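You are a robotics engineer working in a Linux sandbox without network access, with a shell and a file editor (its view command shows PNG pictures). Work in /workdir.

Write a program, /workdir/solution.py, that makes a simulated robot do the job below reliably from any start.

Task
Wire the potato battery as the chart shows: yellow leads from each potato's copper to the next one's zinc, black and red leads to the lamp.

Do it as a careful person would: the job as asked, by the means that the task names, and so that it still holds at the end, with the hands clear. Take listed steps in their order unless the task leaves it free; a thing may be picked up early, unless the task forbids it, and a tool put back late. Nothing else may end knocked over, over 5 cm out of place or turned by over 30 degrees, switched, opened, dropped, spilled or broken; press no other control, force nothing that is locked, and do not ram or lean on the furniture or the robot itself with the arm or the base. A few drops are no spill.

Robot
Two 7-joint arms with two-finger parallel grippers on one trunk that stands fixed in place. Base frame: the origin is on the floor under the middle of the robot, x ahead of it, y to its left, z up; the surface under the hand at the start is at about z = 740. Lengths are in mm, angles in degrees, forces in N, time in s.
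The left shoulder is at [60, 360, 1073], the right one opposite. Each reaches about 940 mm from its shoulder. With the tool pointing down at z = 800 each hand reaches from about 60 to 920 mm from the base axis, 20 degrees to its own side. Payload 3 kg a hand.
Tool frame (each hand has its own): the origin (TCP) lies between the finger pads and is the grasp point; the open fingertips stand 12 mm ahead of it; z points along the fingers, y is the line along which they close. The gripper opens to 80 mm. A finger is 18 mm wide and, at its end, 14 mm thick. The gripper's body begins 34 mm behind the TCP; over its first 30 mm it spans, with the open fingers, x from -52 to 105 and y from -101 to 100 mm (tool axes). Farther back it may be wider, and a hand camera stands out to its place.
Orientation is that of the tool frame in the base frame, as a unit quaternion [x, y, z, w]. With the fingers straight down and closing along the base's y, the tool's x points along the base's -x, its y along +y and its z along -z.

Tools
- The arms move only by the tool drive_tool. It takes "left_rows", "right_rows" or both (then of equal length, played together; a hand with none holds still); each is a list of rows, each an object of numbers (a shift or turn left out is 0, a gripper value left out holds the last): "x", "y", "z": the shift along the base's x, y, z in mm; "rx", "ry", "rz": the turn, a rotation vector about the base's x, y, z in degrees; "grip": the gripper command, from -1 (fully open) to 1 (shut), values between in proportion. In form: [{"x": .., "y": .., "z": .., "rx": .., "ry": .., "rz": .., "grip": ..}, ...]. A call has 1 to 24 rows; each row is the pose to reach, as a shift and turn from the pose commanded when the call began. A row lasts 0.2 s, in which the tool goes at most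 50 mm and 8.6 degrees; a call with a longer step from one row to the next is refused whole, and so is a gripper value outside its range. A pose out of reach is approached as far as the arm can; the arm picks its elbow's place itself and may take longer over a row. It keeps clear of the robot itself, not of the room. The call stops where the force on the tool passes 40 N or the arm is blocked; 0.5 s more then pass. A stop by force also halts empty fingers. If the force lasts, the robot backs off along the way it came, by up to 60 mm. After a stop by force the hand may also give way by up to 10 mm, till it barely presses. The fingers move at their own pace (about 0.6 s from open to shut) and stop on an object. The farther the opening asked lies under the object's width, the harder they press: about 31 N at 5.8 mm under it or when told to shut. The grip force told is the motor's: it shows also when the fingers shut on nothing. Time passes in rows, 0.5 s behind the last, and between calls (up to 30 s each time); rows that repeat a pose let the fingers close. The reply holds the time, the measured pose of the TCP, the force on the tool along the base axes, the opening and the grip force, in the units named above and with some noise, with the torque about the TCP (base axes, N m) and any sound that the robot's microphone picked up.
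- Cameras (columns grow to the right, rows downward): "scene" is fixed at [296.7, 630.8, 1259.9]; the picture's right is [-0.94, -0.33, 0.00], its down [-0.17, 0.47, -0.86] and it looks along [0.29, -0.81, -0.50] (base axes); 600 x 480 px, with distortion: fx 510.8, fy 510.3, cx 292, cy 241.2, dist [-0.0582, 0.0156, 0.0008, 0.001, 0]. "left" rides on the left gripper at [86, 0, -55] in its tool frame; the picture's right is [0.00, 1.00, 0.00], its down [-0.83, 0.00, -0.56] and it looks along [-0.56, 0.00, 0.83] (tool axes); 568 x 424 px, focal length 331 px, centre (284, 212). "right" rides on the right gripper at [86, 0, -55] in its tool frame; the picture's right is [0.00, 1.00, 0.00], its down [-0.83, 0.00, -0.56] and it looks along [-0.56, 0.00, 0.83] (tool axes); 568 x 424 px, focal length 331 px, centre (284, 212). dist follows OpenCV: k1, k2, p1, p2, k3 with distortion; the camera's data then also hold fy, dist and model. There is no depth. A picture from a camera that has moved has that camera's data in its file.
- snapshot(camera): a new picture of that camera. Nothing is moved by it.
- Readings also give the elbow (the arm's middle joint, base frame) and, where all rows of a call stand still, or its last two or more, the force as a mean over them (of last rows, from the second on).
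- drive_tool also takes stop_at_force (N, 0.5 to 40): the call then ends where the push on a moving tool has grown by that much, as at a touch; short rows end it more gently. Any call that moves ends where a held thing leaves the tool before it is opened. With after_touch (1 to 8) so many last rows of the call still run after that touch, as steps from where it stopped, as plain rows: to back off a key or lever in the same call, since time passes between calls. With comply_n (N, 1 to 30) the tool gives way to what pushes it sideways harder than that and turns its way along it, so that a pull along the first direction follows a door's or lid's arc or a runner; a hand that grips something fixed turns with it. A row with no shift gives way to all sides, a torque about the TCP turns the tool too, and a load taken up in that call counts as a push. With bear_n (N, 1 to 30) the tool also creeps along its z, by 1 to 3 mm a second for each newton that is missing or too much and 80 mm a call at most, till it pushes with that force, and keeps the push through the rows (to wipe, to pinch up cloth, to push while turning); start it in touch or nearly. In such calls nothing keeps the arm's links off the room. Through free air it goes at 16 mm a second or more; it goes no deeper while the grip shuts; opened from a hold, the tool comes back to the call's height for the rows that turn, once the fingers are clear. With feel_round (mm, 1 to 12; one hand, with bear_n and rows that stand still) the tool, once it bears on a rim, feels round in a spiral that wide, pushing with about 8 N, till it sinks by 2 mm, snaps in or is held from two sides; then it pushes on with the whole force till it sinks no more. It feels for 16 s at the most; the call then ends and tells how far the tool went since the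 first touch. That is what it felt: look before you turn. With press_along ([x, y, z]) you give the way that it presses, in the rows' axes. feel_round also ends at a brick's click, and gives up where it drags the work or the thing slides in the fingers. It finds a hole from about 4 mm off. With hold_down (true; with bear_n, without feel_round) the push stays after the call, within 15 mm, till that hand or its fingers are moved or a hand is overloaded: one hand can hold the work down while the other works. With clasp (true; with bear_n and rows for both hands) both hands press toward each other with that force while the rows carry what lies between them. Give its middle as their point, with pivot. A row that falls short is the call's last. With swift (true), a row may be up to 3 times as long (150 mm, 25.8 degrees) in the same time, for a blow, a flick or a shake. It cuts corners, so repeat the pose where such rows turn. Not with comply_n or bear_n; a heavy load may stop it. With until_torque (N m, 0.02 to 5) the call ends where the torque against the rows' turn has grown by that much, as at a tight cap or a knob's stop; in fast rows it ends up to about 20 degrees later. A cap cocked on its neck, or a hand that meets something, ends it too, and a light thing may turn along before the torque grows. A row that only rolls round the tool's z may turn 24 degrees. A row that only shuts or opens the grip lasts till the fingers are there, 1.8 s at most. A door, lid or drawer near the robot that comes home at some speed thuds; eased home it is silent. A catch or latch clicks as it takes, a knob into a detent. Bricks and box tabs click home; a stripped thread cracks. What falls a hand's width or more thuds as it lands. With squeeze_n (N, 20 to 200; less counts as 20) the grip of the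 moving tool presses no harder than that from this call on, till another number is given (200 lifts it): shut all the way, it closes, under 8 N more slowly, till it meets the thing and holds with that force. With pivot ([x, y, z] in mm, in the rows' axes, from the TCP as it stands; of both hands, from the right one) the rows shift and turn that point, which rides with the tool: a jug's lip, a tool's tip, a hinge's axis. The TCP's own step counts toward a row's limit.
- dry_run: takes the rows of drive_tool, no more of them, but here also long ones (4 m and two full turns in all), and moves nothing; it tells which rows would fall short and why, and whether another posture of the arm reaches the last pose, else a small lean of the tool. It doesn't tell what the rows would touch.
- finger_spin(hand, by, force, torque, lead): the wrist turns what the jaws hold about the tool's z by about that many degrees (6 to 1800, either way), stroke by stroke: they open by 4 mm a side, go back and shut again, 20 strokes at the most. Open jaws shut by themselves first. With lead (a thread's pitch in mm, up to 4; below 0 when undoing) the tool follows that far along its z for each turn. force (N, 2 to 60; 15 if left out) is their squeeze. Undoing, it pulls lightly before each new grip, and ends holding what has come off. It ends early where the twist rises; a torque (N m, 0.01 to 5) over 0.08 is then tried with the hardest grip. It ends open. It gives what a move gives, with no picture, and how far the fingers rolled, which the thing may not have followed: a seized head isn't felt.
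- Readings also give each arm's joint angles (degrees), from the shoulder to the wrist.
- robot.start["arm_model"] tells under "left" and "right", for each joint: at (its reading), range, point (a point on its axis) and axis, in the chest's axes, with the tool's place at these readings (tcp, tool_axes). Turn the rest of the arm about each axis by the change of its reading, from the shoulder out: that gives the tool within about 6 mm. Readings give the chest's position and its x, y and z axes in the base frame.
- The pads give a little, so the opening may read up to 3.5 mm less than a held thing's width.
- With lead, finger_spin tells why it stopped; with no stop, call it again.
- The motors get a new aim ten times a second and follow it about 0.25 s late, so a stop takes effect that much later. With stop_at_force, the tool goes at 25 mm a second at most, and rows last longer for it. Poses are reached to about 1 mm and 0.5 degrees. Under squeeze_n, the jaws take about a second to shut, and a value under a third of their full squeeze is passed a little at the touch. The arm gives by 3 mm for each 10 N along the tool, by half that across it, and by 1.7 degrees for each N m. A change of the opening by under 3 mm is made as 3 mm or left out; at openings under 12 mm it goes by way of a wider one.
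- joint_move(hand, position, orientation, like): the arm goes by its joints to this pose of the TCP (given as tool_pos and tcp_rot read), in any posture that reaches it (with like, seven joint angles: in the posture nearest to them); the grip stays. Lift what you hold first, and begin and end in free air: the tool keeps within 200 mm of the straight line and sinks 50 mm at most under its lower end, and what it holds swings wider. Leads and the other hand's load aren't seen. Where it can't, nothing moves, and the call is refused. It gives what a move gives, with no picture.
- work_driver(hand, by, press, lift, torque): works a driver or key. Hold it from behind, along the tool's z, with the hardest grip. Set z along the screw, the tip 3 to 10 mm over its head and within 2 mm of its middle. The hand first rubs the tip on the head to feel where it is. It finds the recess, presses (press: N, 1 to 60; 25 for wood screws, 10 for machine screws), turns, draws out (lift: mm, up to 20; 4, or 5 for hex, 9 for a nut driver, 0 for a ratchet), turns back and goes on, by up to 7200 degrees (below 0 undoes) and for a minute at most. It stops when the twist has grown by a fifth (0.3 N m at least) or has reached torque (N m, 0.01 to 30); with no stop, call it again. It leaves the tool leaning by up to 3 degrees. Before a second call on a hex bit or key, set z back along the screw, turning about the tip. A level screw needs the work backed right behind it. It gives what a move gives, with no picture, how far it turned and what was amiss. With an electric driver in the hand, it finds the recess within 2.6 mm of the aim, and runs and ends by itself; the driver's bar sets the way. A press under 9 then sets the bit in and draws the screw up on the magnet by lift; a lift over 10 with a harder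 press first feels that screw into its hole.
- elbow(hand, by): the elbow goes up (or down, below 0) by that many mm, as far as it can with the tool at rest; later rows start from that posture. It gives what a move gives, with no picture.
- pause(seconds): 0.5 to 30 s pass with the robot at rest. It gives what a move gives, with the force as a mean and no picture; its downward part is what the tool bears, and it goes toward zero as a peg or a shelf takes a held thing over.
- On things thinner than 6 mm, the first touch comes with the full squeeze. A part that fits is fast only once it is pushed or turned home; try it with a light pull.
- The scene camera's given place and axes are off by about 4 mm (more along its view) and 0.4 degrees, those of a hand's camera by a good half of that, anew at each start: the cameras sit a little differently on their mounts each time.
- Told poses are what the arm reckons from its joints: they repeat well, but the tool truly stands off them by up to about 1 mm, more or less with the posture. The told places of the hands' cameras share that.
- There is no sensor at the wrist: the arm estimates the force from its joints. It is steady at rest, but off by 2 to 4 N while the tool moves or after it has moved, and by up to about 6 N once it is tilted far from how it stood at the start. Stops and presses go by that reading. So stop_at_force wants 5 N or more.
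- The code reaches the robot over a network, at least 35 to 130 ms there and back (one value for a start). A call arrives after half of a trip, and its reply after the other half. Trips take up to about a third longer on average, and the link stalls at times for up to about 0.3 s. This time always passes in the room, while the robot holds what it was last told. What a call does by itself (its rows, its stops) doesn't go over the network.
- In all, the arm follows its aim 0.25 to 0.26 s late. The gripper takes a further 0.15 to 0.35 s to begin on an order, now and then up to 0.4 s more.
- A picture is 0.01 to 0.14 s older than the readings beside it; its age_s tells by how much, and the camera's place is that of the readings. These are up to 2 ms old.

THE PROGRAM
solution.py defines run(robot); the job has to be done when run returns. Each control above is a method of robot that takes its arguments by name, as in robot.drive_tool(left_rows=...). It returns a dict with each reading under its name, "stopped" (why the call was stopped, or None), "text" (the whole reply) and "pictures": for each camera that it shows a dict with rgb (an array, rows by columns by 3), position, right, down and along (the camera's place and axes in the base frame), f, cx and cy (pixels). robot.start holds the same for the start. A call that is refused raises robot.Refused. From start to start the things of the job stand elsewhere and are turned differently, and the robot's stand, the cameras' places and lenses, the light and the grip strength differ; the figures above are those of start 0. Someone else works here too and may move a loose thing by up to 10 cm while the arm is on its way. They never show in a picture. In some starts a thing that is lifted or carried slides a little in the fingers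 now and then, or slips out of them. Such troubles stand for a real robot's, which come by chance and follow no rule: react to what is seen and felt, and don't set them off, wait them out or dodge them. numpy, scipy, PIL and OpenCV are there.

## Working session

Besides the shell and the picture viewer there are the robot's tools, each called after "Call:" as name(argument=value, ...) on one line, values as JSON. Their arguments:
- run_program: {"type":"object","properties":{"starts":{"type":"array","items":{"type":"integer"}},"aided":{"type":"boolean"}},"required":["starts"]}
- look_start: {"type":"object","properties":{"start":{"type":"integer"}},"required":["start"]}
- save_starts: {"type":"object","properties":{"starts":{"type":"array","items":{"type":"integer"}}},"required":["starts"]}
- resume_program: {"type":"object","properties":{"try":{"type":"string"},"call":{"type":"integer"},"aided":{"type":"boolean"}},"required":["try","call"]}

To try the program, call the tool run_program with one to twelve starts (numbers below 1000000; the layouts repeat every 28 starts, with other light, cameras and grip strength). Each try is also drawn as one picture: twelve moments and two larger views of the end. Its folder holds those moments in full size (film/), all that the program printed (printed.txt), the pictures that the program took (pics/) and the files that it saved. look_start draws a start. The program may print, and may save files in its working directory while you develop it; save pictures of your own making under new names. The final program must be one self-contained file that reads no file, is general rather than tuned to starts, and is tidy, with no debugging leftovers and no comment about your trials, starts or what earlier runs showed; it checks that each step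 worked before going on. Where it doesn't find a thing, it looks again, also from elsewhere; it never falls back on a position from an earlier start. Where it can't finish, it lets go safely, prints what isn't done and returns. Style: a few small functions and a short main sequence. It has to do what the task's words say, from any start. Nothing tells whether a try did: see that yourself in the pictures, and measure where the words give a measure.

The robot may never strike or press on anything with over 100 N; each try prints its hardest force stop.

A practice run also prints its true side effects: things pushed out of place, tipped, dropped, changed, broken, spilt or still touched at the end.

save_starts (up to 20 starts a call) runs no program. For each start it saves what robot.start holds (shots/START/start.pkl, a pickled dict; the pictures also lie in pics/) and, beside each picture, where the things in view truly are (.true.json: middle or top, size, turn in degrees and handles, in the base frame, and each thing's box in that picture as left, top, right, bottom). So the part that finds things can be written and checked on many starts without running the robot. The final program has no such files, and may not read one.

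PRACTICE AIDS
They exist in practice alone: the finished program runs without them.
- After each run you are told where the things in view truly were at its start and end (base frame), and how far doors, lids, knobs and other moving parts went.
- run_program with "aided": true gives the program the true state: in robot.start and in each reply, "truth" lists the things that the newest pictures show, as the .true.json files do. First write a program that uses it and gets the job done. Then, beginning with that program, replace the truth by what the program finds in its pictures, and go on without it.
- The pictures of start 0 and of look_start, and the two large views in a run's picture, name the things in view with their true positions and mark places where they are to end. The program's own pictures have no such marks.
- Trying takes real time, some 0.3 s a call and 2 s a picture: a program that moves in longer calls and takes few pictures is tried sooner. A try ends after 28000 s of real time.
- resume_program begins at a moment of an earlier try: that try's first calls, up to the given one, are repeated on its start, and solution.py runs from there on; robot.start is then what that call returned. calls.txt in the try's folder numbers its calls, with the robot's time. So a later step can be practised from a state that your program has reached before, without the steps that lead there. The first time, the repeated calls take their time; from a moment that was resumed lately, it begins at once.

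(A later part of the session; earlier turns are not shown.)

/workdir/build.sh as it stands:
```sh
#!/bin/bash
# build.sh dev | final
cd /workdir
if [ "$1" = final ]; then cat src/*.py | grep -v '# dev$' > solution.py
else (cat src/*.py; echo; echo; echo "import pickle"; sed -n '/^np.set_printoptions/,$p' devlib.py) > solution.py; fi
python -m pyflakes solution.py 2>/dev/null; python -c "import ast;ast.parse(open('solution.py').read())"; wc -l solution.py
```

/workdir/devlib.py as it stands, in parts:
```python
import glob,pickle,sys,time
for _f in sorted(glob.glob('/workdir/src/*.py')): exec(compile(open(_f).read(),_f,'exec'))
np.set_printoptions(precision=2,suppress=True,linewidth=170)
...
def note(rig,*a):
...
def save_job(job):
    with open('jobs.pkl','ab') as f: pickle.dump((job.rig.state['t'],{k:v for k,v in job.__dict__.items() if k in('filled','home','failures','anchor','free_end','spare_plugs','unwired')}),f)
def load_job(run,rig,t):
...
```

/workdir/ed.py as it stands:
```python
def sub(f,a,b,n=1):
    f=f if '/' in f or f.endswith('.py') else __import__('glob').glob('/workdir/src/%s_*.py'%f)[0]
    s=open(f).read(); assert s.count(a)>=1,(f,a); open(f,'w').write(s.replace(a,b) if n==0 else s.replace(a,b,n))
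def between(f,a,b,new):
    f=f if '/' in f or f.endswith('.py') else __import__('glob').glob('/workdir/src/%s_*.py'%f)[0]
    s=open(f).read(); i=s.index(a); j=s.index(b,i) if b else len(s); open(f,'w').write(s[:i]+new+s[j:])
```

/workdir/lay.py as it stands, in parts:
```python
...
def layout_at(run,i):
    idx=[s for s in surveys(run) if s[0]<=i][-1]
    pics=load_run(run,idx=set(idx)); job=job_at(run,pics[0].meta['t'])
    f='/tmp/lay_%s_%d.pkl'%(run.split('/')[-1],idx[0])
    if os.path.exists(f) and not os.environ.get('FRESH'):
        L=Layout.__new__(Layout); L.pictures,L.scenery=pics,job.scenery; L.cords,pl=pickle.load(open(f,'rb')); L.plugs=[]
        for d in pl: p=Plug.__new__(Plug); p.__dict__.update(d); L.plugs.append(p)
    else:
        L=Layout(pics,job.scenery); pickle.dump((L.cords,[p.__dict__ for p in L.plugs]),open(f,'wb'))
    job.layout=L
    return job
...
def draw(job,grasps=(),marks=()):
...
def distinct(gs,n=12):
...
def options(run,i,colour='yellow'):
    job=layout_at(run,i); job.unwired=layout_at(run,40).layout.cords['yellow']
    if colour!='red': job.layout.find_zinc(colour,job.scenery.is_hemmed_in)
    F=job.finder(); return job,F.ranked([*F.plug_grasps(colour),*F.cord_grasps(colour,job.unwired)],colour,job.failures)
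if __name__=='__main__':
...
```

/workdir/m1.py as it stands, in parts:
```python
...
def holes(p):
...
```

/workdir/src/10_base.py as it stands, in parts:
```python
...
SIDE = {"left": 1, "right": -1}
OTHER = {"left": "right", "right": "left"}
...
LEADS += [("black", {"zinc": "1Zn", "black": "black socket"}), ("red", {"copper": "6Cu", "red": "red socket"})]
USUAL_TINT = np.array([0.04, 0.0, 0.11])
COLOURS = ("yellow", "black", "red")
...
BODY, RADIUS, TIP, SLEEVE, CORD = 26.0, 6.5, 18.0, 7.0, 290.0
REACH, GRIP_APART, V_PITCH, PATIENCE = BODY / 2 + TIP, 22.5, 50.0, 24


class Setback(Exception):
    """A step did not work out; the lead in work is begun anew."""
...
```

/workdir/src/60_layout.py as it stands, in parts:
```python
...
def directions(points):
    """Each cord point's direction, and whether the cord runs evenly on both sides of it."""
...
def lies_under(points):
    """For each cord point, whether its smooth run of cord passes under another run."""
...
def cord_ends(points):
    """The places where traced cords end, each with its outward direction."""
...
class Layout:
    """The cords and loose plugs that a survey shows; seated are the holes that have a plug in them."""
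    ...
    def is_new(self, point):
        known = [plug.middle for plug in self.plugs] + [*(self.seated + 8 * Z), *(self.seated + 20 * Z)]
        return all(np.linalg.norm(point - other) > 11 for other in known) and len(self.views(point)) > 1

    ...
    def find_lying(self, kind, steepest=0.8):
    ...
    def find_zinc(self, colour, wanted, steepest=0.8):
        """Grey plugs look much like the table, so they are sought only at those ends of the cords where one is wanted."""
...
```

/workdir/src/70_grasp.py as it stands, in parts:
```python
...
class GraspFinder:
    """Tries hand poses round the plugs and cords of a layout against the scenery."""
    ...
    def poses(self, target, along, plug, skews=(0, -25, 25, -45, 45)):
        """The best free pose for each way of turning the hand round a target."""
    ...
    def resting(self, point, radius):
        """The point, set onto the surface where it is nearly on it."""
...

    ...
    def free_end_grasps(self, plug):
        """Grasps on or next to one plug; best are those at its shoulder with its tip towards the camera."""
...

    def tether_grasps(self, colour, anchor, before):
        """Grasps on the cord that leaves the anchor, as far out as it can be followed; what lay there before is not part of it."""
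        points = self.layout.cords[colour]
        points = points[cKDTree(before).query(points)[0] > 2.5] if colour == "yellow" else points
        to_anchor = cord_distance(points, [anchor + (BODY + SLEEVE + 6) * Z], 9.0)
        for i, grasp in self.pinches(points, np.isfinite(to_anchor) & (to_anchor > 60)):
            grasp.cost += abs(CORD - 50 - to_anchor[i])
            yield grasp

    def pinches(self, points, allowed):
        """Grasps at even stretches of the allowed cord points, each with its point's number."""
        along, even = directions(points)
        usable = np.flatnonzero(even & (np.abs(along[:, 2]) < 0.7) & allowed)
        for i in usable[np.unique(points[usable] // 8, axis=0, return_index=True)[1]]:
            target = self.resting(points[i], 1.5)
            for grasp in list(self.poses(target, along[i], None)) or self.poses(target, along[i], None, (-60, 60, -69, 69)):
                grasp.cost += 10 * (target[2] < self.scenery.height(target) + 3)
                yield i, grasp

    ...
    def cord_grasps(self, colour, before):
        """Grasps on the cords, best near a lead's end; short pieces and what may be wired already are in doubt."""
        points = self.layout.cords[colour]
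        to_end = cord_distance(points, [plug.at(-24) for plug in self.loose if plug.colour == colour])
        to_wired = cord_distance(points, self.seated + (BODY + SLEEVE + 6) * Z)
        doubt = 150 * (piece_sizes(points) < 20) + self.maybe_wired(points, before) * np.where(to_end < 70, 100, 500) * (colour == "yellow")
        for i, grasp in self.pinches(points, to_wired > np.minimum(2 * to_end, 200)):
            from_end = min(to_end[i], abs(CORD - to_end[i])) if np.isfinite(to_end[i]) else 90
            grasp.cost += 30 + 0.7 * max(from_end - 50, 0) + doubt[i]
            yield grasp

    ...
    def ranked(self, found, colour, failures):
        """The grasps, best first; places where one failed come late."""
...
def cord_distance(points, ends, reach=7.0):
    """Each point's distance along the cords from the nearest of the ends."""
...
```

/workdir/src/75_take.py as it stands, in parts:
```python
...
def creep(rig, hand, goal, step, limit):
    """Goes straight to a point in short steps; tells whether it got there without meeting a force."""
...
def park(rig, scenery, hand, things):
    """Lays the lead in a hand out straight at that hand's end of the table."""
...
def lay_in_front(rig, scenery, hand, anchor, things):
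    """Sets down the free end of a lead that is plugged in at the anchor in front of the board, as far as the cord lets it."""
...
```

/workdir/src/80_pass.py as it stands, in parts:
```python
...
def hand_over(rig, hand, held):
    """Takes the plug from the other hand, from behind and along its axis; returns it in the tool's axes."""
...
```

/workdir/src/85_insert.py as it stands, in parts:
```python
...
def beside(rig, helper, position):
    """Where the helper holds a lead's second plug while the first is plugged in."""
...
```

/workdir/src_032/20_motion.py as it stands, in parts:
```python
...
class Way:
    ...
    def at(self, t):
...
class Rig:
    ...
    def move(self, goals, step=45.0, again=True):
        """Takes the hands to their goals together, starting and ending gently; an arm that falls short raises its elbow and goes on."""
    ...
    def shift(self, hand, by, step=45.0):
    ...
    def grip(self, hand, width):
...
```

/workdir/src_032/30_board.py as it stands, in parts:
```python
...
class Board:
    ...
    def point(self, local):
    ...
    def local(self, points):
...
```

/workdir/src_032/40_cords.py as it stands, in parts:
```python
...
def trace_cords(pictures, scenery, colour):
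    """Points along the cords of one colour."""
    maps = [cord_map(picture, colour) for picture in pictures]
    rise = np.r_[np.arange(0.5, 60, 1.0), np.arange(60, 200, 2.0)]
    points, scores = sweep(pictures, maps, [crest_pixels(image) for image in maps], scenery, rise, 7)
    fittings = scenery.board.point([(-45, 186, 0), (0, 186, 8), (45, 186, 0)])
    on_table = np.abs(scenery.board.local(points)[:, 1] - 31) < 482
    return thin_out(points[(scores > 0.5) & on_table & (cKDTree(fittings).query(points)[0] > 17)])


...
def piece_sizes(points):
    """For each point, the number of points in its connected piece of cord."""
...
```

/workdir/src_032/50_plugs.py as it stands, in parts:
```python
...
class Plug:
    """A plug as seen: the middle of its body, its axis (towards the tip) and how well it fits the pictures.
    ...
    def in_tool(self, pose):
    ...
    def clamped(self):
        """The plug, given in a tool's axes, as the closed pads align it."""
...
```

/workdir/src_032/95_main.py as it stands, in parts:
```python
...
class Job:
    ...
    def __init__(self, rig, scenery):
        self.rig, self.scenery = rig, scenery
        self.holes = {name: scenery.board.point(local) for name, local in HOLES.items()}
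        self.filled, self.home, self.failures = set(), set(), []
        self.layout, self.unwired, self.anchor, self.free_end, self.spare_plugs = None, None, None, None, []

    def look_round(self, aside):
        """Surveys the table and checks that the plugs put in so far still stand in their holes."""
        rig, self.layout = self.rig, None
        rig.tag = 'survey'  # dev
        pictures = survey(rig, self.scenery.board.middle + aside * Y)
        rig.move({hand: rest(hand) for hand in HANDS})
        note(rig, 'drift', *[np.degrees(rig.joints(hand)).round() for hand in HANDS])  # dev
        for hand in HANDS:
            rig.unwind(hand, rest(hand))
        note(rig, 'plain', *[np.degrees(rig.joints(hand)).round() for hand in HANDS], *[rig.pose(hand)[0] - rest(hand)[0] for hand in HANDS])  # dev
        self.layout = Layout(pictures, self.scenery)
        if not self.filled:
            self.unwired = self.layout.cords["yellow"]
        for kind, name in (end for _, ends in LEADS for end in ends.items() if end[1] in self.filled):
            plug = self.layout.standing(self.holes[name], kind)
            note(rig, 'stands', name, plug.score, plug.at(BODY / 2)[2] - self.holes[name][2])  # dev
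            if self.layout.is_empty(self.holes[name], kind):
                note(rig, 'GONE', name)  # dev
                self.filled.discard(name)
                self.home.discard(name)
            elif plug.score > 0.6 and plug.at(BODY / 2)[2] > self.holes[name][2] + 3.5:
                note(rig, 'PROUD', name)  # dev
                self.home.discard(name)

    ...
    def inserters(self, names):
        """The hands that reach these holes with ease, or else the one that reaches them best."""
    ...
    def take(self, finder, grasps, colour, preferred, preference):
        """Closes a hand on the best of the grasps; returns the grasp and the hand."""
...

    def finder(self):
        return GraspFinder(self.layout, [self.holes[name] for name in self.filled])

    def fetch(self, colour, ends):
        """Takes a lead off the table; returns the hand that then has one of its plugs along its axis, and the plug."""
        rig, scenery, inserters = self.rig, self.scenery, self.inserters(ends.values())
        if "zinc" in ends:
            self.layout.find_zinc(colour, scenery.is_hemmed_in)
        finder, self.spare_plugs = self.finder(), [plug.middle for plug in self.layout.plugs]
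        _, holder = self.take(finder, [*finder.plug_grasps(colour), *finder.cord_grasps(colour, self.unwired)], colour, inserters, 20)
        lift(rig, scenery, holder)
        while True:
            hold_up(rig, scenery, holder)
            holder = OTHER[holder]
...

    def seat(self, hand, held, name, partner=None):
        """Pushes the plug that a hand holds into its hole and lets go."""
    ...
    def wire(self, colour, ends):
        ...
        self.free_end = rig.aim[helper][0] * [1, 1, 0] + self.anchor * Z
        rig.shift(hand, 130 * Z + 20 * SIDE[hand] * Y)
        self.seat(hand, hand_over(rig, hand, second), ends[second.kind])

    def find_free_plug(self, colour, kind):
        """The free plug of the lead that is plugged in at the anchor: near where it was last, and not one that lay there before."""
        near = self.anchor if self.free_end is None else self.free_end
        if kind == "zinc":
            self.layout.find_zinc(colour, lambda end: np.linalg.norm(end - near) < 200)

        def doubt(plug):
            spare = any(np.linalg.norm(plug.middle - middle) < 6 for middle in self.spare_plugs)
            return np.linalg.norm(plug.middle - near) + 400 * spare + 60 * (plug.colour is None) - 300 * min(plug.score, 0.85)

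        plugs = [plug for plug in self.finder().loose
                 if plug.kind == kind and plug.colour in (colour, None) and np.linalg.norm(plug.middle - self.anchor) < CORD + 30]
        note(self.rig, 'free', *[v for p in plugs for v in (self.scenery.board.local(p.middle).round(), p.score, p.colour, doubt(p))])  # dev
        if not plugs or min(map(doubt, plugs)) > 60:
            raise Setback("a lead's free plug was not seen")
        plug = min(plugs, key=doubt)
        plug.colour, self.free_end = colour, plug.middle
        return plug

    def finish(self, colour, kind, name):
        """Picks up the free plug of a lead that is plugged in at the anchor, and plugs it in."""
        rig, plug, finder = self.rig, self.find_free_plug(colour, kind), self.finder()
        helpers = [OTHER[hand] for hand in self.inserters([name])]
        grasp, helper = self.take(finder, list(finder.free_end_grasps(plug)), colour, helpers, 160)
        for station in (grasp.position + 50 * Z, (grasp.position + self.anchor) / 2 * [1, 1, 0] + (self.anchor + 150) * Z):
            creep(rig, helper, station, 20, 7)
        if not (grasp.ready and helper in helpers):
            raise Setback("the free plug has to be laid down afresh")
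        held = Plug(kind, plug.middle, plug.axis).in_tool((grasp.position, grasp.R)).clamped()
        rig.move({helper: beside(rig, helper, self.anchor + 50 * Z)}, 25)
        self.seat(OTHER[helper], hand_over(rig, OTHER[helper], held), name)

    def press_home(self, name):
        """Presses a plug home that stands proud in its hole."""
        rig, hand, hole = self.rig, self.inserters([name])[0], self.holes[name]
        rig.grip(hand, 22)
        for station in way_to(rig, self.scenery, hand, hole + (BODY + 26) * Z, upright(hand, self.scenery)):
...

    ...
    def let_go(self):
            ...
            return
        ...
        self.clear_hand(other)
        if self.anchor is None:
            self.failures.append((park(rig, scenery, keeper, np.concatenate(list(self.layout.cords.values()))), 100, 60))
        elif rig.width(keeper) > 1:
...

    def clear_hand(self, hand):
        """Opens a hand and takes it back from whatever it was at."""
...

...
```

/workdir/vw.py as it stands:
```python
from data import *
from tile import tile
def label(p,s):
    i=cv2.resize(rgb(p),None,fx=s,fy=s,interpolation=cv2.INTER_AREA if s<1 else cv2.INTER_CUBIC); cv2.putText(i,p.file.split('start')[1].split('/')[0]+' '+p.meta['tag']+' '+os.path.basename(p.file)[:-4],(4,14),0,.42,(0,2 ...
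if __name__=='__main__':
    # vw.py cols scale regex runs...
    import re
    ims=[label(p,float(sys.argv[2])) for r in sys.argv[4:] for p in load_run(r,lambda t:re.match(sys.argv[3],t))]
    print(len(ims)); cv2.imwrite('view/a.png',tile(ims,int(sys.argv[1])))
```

```bash
cd /workdir && cat > /tmp/e.py <<'EOF'
from ed import *
sub('10','USUAL_TINT =','LAMP_FITTINGS = [(-45, 186, 0), (0, 186, 8), (45, 186, 0)]\nUSUAL_TINT =')
sub('40','''    fittings = scenery.board.point([(-45, 186, 0), (0, 186, 8), (45, 186, 0)])
''','')
sub('40','cKDTree(fittings)','cKDTree(scenery.board.point(LAMP_FITTINGS))')
sub('60','''[*(self.seated + 8 * Z), *(self.seated + 20 * Z)]''','''[*(self.seated + 8 * Z), *(self.seated + 20 * Z), *self.scenery.board.point(LAMP_FITTINGS)]''')
sub('70','''        """Grasps on the cord that leaves the anchor, as far out as it can be followed; what lay there before is not part of it."""''',
 '''        """Grasps far out on the cord that leaves the anchor; what lay there before is not part of it."""''')
sub('70','np.isfinite(to_anchor) & (to_anchor > 60)','(to_anchor > 190) & (to_anchor < CORD + 40)')
sub('95','''        self.layout, self.unwired, self.anchor, self.free_end, self.spare_plugs = None, None, None, None, []
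''','''        self.layout, self.anchor, self.free_end = None, None, None
        self.unwired, self.other_cords, self.other_plugs = None, None, []

    def seated(self):
        return np.reshape([self.holes[name] for name in self.filled], (-1, 3))
''')
sub('95','''        rig, self.layout = self.rig, None
''','''        rig, self.layout = self.rig, None
''')
sub('95','Layout(pictures, self.scenery)','Layout(pictures, self.scenery, self.seated())')
sub('95','''                self.home.discard(name)

    def open_leads''','''                self.home.discard(name)
        self.layout.seated = self.seated()

    def open_leads''')
between('95','    def finder(self):','    def fetch(','')
sub('95','''        finder, self.spare_plugs = self.finder(), [plug.middle for plug in self.layout.plugs]
''','''        finder = GraspFinder(self.layout)
        self.other_cords, self.other_plugs = self.layout.cords["yellow"], [plug.middle for plug in self.layout.plugs]
''')
between('95','    def find_free_plug','    def press_home','''    def find_free_plug(self, colour, kind):
        """The free plug of the lead that is plugged in at the anchor: near where it was last, and not one that lay there before."""
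        near = self.anchor if self.free_end is None else self.free_end
        if kind == "zinc":
            self.layout.find_zinc(colour, lambda end: np.linalg.norm(end - near) < 200, steepest=1.0)
        else:
            self.layout.find_lying(kind, steepest=1.0)

        def doubt(plug):
            other = any(np.linalg.norm(plug.middle - middle) < 6 for middle in self.other_plugs)
            return np.linalg.norm(plug.middle - near) + 400 * other + 60 * (plug.colour is None) - 300 * min(plug.score, 0.85)

        plugs = [plug for plug in self.layout.plugs
                 if plug.kind == kind and plug.colour in (colour, None) and np.linalg.norm(plug.middle - self.anchor) < CORD + 30]
        note(self.rig, 'free', *[v for p in plugs for v in (self.scenery.board.local(p.middle).round(), p.score, p.colour, doubt(p))])  # dev
        if not plugs or min(map(doubt, plugs)) > 60:
            return None
        plug = min(plugs, key=doubt)
        plug.colour, self.free_end = colour, plug.middle
        return plug

    def finish(self, colour, kind, name):
        """Picks up the free plug of a lead that is plugged in at the anchor, and plugs it in."""
        rig, plug, finder = self.rig, self.find_free_plug(colour, kind), GraspFinder(self.layout)
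        helpers = [OTHER[hand] for hand in self.inserters([name])]
        grasps = [*(finder.free_end_grasps(plug) if plug else ()), *finder.tether_grasps(colour, self.anchor, self.other_cords)]
        grasp, helper = self.take(finder, grasps, colour, helpers, 160)
        for station in (grasp.position + 50 * Z, (grasp.position + self.anchor) / 2 * [1, 1, 0] + (self.anchor + 150) * Z):
            creep(rig, helper, station, 20, 7)
        if not (grasp.ready and helper in helpers):
            raise Setback("the free plug has to be laid down afresh")
        held = Plug(kind, plug.middle, plug.axis).in_tool((grasp.position, grasp.R)).clamped()
        rig.move({helper: beside(rig, helper, self.anchor + 50 * Z)}, 25)
        self.seat(OTHER[helper], hand_over(rig, OTHER[helper], held), name)

''')
sub('70','grasp.cost += abs(CORD - 50 - to_anchor[i])','grasp.cost += 600 + abs(CORD - 50 - to_anchor[i])')
between('95','        if self.anchor is None:\n            self.failures','    def clear_hand(','''        things = np.concatenate([*self.layout.cords.values(), np.repeat(scenery.rack_holes, 8, 0)])
        if self.anchor is None:
            self.failures.append((park(rig, scenery, keeper, things), 100, 60))
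        else:
            self.free_end = lay_in_front(rig, scenery, keeper, self.anchor, things)

''')
sub('devlib.py',"'spare_plugs','unwired'","'other_plugs','other_cords','unwired'")
sub('lay.py','L.pictures,L.scenery=pics,job.scenery;','L.pictures,L.scenery,L.seated=pics,job.scenery,job.seated();')
sub('lay.py','Layout(pics,job.scenery)','Layout(pics,job.scenery,job.seated())')
sub('lay.py','F=job.finder()','F=GraspFinder(job.layout)')
EOF
python /tmp/e.py && ./build.sh dev && python - <<'EOF'
import sys; sys.path.insert(0,'/workdir')
from lay import *
E=np.zeros((0,3))
for name,f in (('dir',lambda:directions(E)),('under',lambda:lies_under(E)),('cd',lambda:cord_distance(E,[X])),('ps',lambda:piece_sizes(E)),('ends',lambda:cord_ends(E)),('kd',lambda:cKDTree(E).query(np.ones((2,3)))),('kd2',lambda:cKDTree(np.ones((2,3))).query(E))):
    try: print(name,f())
    except Exception as e: print(name,'ERR',repr(e))
P=np.array([[0,0,0.],[100,0,0]])
try: print(lies_under(P))
except Exception as e: print('ERR',repr(e))
EOF
```

```text
2008 solution.py
dir (array([], shape=(0, 3), dtype=float64), array([], dtype=bool))
under []
cd []
ps []
ends []
kd (array([inf, inf]), array([0, 0]))
kd2 (array([], dtype=float64), array([], dtype=int64))
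[False False]
```

```bash
cd /workdir && cat > /tmp/e.py <<'EOF'
from ed import *
between('70','    def tether_grasps','    def pinches','''    def tether_grasps(self, colour, anchor, before):
        """Grasps far out on the cord that leaves the anchor; what lay there before or leads to another plug is not part of it."""
        points, others = self.layout.cords[colour], self.seated[np.linalg.norm(self.seated - anchor, axis=1) > 1]
        fresh = cKDTree(before).query(points)[0] > 2.5
        points = points[fresh & (cord_distance(points, others + CORD_OUTLET) > 160)] if colour == "yellow" else points
        to_anchor = cord_distance(points, anchor + CORD_OUTLET, 9.0)
        for i, grasp in self.pinches(points, (to_anchor > 190) & (to_anchor < CORD + 40)):
            grasp.cost += 600 + abs(CORD - 50 - to_anchor[i])
            yield grasp

''')
sub('70','self.seated + (BODY + SLEEVE + 6) * Z','self.seated + CORD_OUTLET')
sub('10','REACH, GRIP_APART, V_PITCH, PATIENCE = BODY / 2 + TIP, 22.5, 50.0, 24\n','REACH, CORD_OUTLET = BODY / 2 + TIP, (BODY + SLEEVE + 6) * Z\nGRIP_APART, V_PITCH, PATIENCE = 22.5, 50.0, 24\n')
sub('95','''        rig.shift(hand, 130 * Z + 20 * SIDE[hand] * Y)
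''','''        rig.shift(hand, 130 * Z + 20 * SIDE[hand] * Y)
        if os.path.exists('/workdir/DROP') and len(self.filled) in (3, 7, 11, 13): rig.grip(helper, 40); raise Setback('DEV DROP')  # dev
''')
EOF
python /tmp/e.py && ./build.sh dev && touch DROP && cat > /tmp/t.py <<'EOF'
import sys; sys.path.insert(0,'/workdir')
from lay import *
import time
run='runs/032_start132'
for i in (500,548,596):
    t=time.time(); job=layout_at(run,i-2); job.rig=type('R',(),{'state':{'t':0}})()
    job.anchor=job.holes['red socket']; job.other_cords=np.zeros((0,3))
    import lay; 
    plug=job.find_free_plug('red','copper'); F=GraspFinder(job.layout)
    gs=[*(F.free_end_grasps(plug) if plug else ()),*F.tether_grasps('red',job.anchor,job.other_cords)]
    gs=F.ranked(gs,'red',[])
    print(i,plug and (job.scenery.board.local(plug.middle),plug.axis,plug.score),len(gs),sum(g.cost>550 for g in gs),time.time()-t)
    for g in distinct(gs,4): print('  ',job.scenery.board.local(g.target).round(),g.plug and g.plug.kind,round(g.cost),round(g.opening),g.ready)
cv2.imwrite('view/a.png',draw(job,distinct(gs)))
EOF
FRESH=1 python /tmp/t.py; rm -f notes.txt
```

```text
2011 solution.py
500 (array([-117.28,  189.07,  -40.95]), array([ 0.14,  0.99, -0.02]), np.float32(1.0717901)) 1 1 8.749713897705078
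   [-113.  161.  -35.] None 581 13 False
548 (array([-117.31,  189.04,  -41.22]), array([ 0.15,  0.99, -0.02]), np.float32(1.0767771)) 101 0 9.563550472259521
   [-96. 163. -14.] None 151 13 False
   [-78. 149.   4.] None 224 13 False
   [-61. 130.  28.] None 280 13 False
596 (array([-40.4 , 144.11,   7.21]), array([ 0.11,  0.43, -0.89]), np.float32(0.89221305)) 20 0 8.589438199996948
   [-44. 119.  36.] None 186 32 False
   [-40. 144.   7.] copper 269 21 False
```

```bash
cd /workdir && sed -i 's/for i in (500,548,596)/for i in (500,)/' /tmp/t.py && cat >> /tmp/t.py <<'EOF'
im=cv2.imread('view/a.png'); cv2.imwrite('view/a.png',cv2.resize(im[330:720,330:750],None,fx=2,fy=2))
pts=job.layout.cords['red']; d=cord_distance(pts,[plug.at(-24)],4.5); print(np.c_[job.scenery.board.local(pts),d,directions(pts)[1],directions(pts)[0][:,2]][np.argsort(np.linalg.norm(pts-plug.middle,axis=1))][:25])
EOF
python /tmp/t.py; rm -f notes.txt
```

```text
500 (array([-117.28,  189.07,  -40.95]), array([ 0.14,  0.99, -0.02]), np.float32(1.0717901)) 1 1 1.2113583087921143
   [-113.  161.  -35.] None 581 13 False
[[-121.27  166.55  -41.45    2.12    0.     -0.4 ]
 [-121.22  164.44  -41.26    0.      0.     -0.49]
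 [-121.34  163.19  -41.17    1.26    0.     -0.52]
 [-121.    161.28  -40.14    3.36    0.     -0.52]
 [-120.79  160.79  -40.24    3.81    0.     -0.52]
 [-110.87  162.09  -32.77   18.22    1.     -0.7 ]
 [-110.64  162.22  -32.21   18.81    1.     -0.67]
 [-110.25  162.5   -31.5    19.67    1.     -0.7 ]
 [-120.53  160.21  -39.6     4.64    0.     -0.52]
 [-108.54  163.66  -29.42   22.59    1.     -0.77]
 [-112.9   160.67  -35.36   14.68    1.     -0.67]
 [-116.93  159.79  -41.      7.78    0.     -0.57]
 [-112.7   160.71  -35.07   14.98    1.     -0.68]
 [-108.07  163.87  -28.23   23.83    1.     -0.78]
 [-107.51  164.14  -27.87   24.52    1.     -0.78]
 [-114.4   159.47  -36.09   12.65    0.     -0.65]
 [-106.81  164.43  -26.93   25.71    1.     -0.78]
 [-115.29  159.    -36.75   11.45    0.     -0.62]
 [-116.29  158.52  -37.15   10.31    0.     -0.62]
 [-117.78  158.01  -38.4     8.3     0.     -0.6 ]
 [-118.12  157.89  -38.62    8.07    0.     -0.6 ]
 [-103.73  165.08  -22.79     inf    1.     -0.78]
 [-103.22  165.04  -22.       inf    1.     -0.77]
 [-102.3   164.95  -21.07     inf    1.     -0.76]
 [ -99.63  164.15  -17.8      inf    1.     -0.69]]
```

View /workdir/view/a.png

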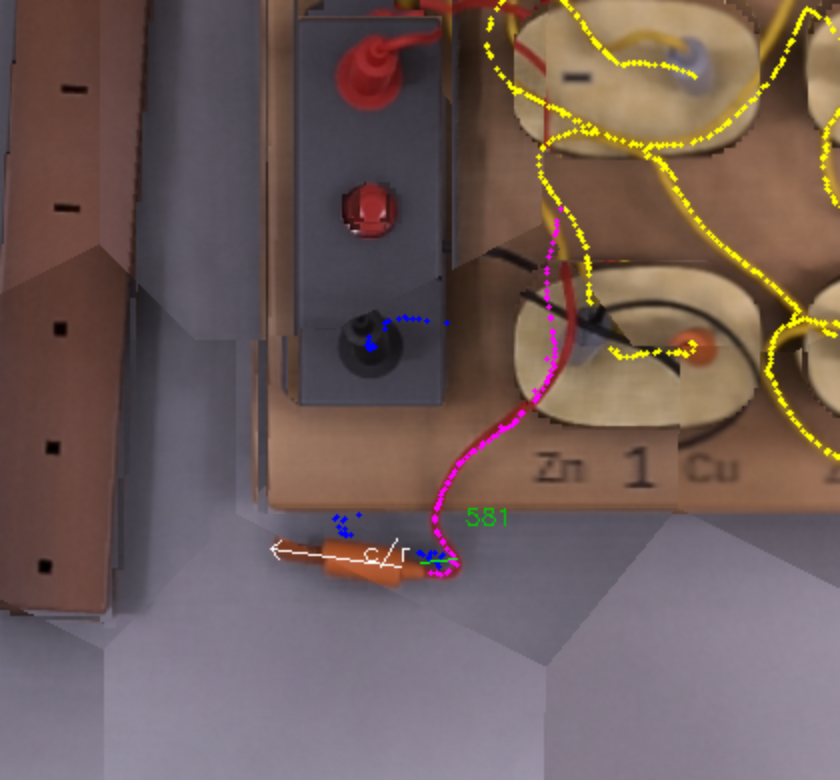

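```bash
cd /workdir && cat > /tmp/e.py <<'EOF'
from ed import *
between('70','    def plug_grasps','    def tether_grasps','''    def on_body(self, plug):
        """Grasps across a plug's body; where there is little room for that, also from tip to sleeve."""
        grasps = list(self.poses(self.resting(plug.middle, RADIUS), plug.axis, plug))
        if all(grasp.cost > 70 for grasp in grasps) and abs(plug.axis[2]) < 0.4:
            grasps += self.poses(self.resting(plug.at((TIP - SLEEVE) / 2), RADIUS), plug.axis, plug, (-60, 60, -70, 70, -80, 80, 90))
        return grasps

    def plug_grasps(self, colour):
        """Grasps on the loose plugs of one colour of lead; those that stand in a rack come first."""
        for plug in (plug for plug in self.loose if plug.colour == colour):
            for grasp in self.on_body(plug):
                grasp.cost += (plug.kind == "zinc") * (30 + 2000 * max(0.78 - plug.score, 0)) - 150 * (plug.axis[2] < -0.8)
                yield grasp

    def free_end_grasps(self, plug):
        """Grasps on or next to one plug; best are those at its shoulder with its tip towards the camera."""
        for along in (10, 7):
            for grasp in self.poses(self.resting(plug.at(along), RADIUS), plug.axis, plug):
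                grasp.cost, grasp.ready = grasp.cost + 10 - along, True
                if grasp.R[:, 0] @ plug.axis > 0.8:
                    yield grasp
        for grasp in self.on_body(plug):
            grasp.cost += 160 + 100 * (grasp.R[:, 0] @ plug.axis < -0.5)
            yield grasp
        points = self.layout.cords[plug.colour]
        to_end = cord_distance(points, plug.at(-24), 4.5 if plug.colour == "yellow" else 7.0)
        for i, grasp in self.pinches(points, to_end < 110):
            grasp.cost += 200 + 2 * max(to_end[i] - 45, 0) + 60 * (grasp.R[:, 0] @ (plug.at(-20) - grasp.target) < 0)
            yield grasp

''')
EOF
python /tmp/e.py && ./build.sh dev && sed -i 's/for i in (500,)/for i in (500,548,596)/; /^im=/d; /^pts=/d' /tmp/t.py && python /tmp/t.py; rm -f notes.txt; ls DROP STOP
```

```text
2018 solution.py
500 (array([-117.28,  189.07,  -40.95]), array([ 0.14,  0.99, -0.02]), np.float32(1.0717901)) 120 1 2.3646774291992188
   [-96. 163. -15.] None 150 13 False
   [-78. 149.   3.] None 216 13 False
   [-116.  195.  -41.] copper 260 66 False
   [-113.  161.  -35.] None 581 13 False
548 (array([-117.31,  189.04,  -41.22]), array([ 0.15,  0.99, -0.02]), np.float32(1.0767771)) 115 0 2.255094051361084
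   [-96. 163. -14.] None 150 13 False
   [-78. 149.   4.] None 220 13 False
   [-116.  194.  -41.] copper 261 66 False
   [-61. 130.  28.] None 275 13 False
596 (array([-40.4 , 144.11,   7.21]), array([ 0.11,  0.43, -0.89]), np.float32(0.89221305)) 20 0 1.5432765483856201
   [-44. 119.  36.] None 186 32 False
   [-40. 144.   7.] copper 269 21 False
DROP
ls: cannot access 'STOP': No such file or directory
```

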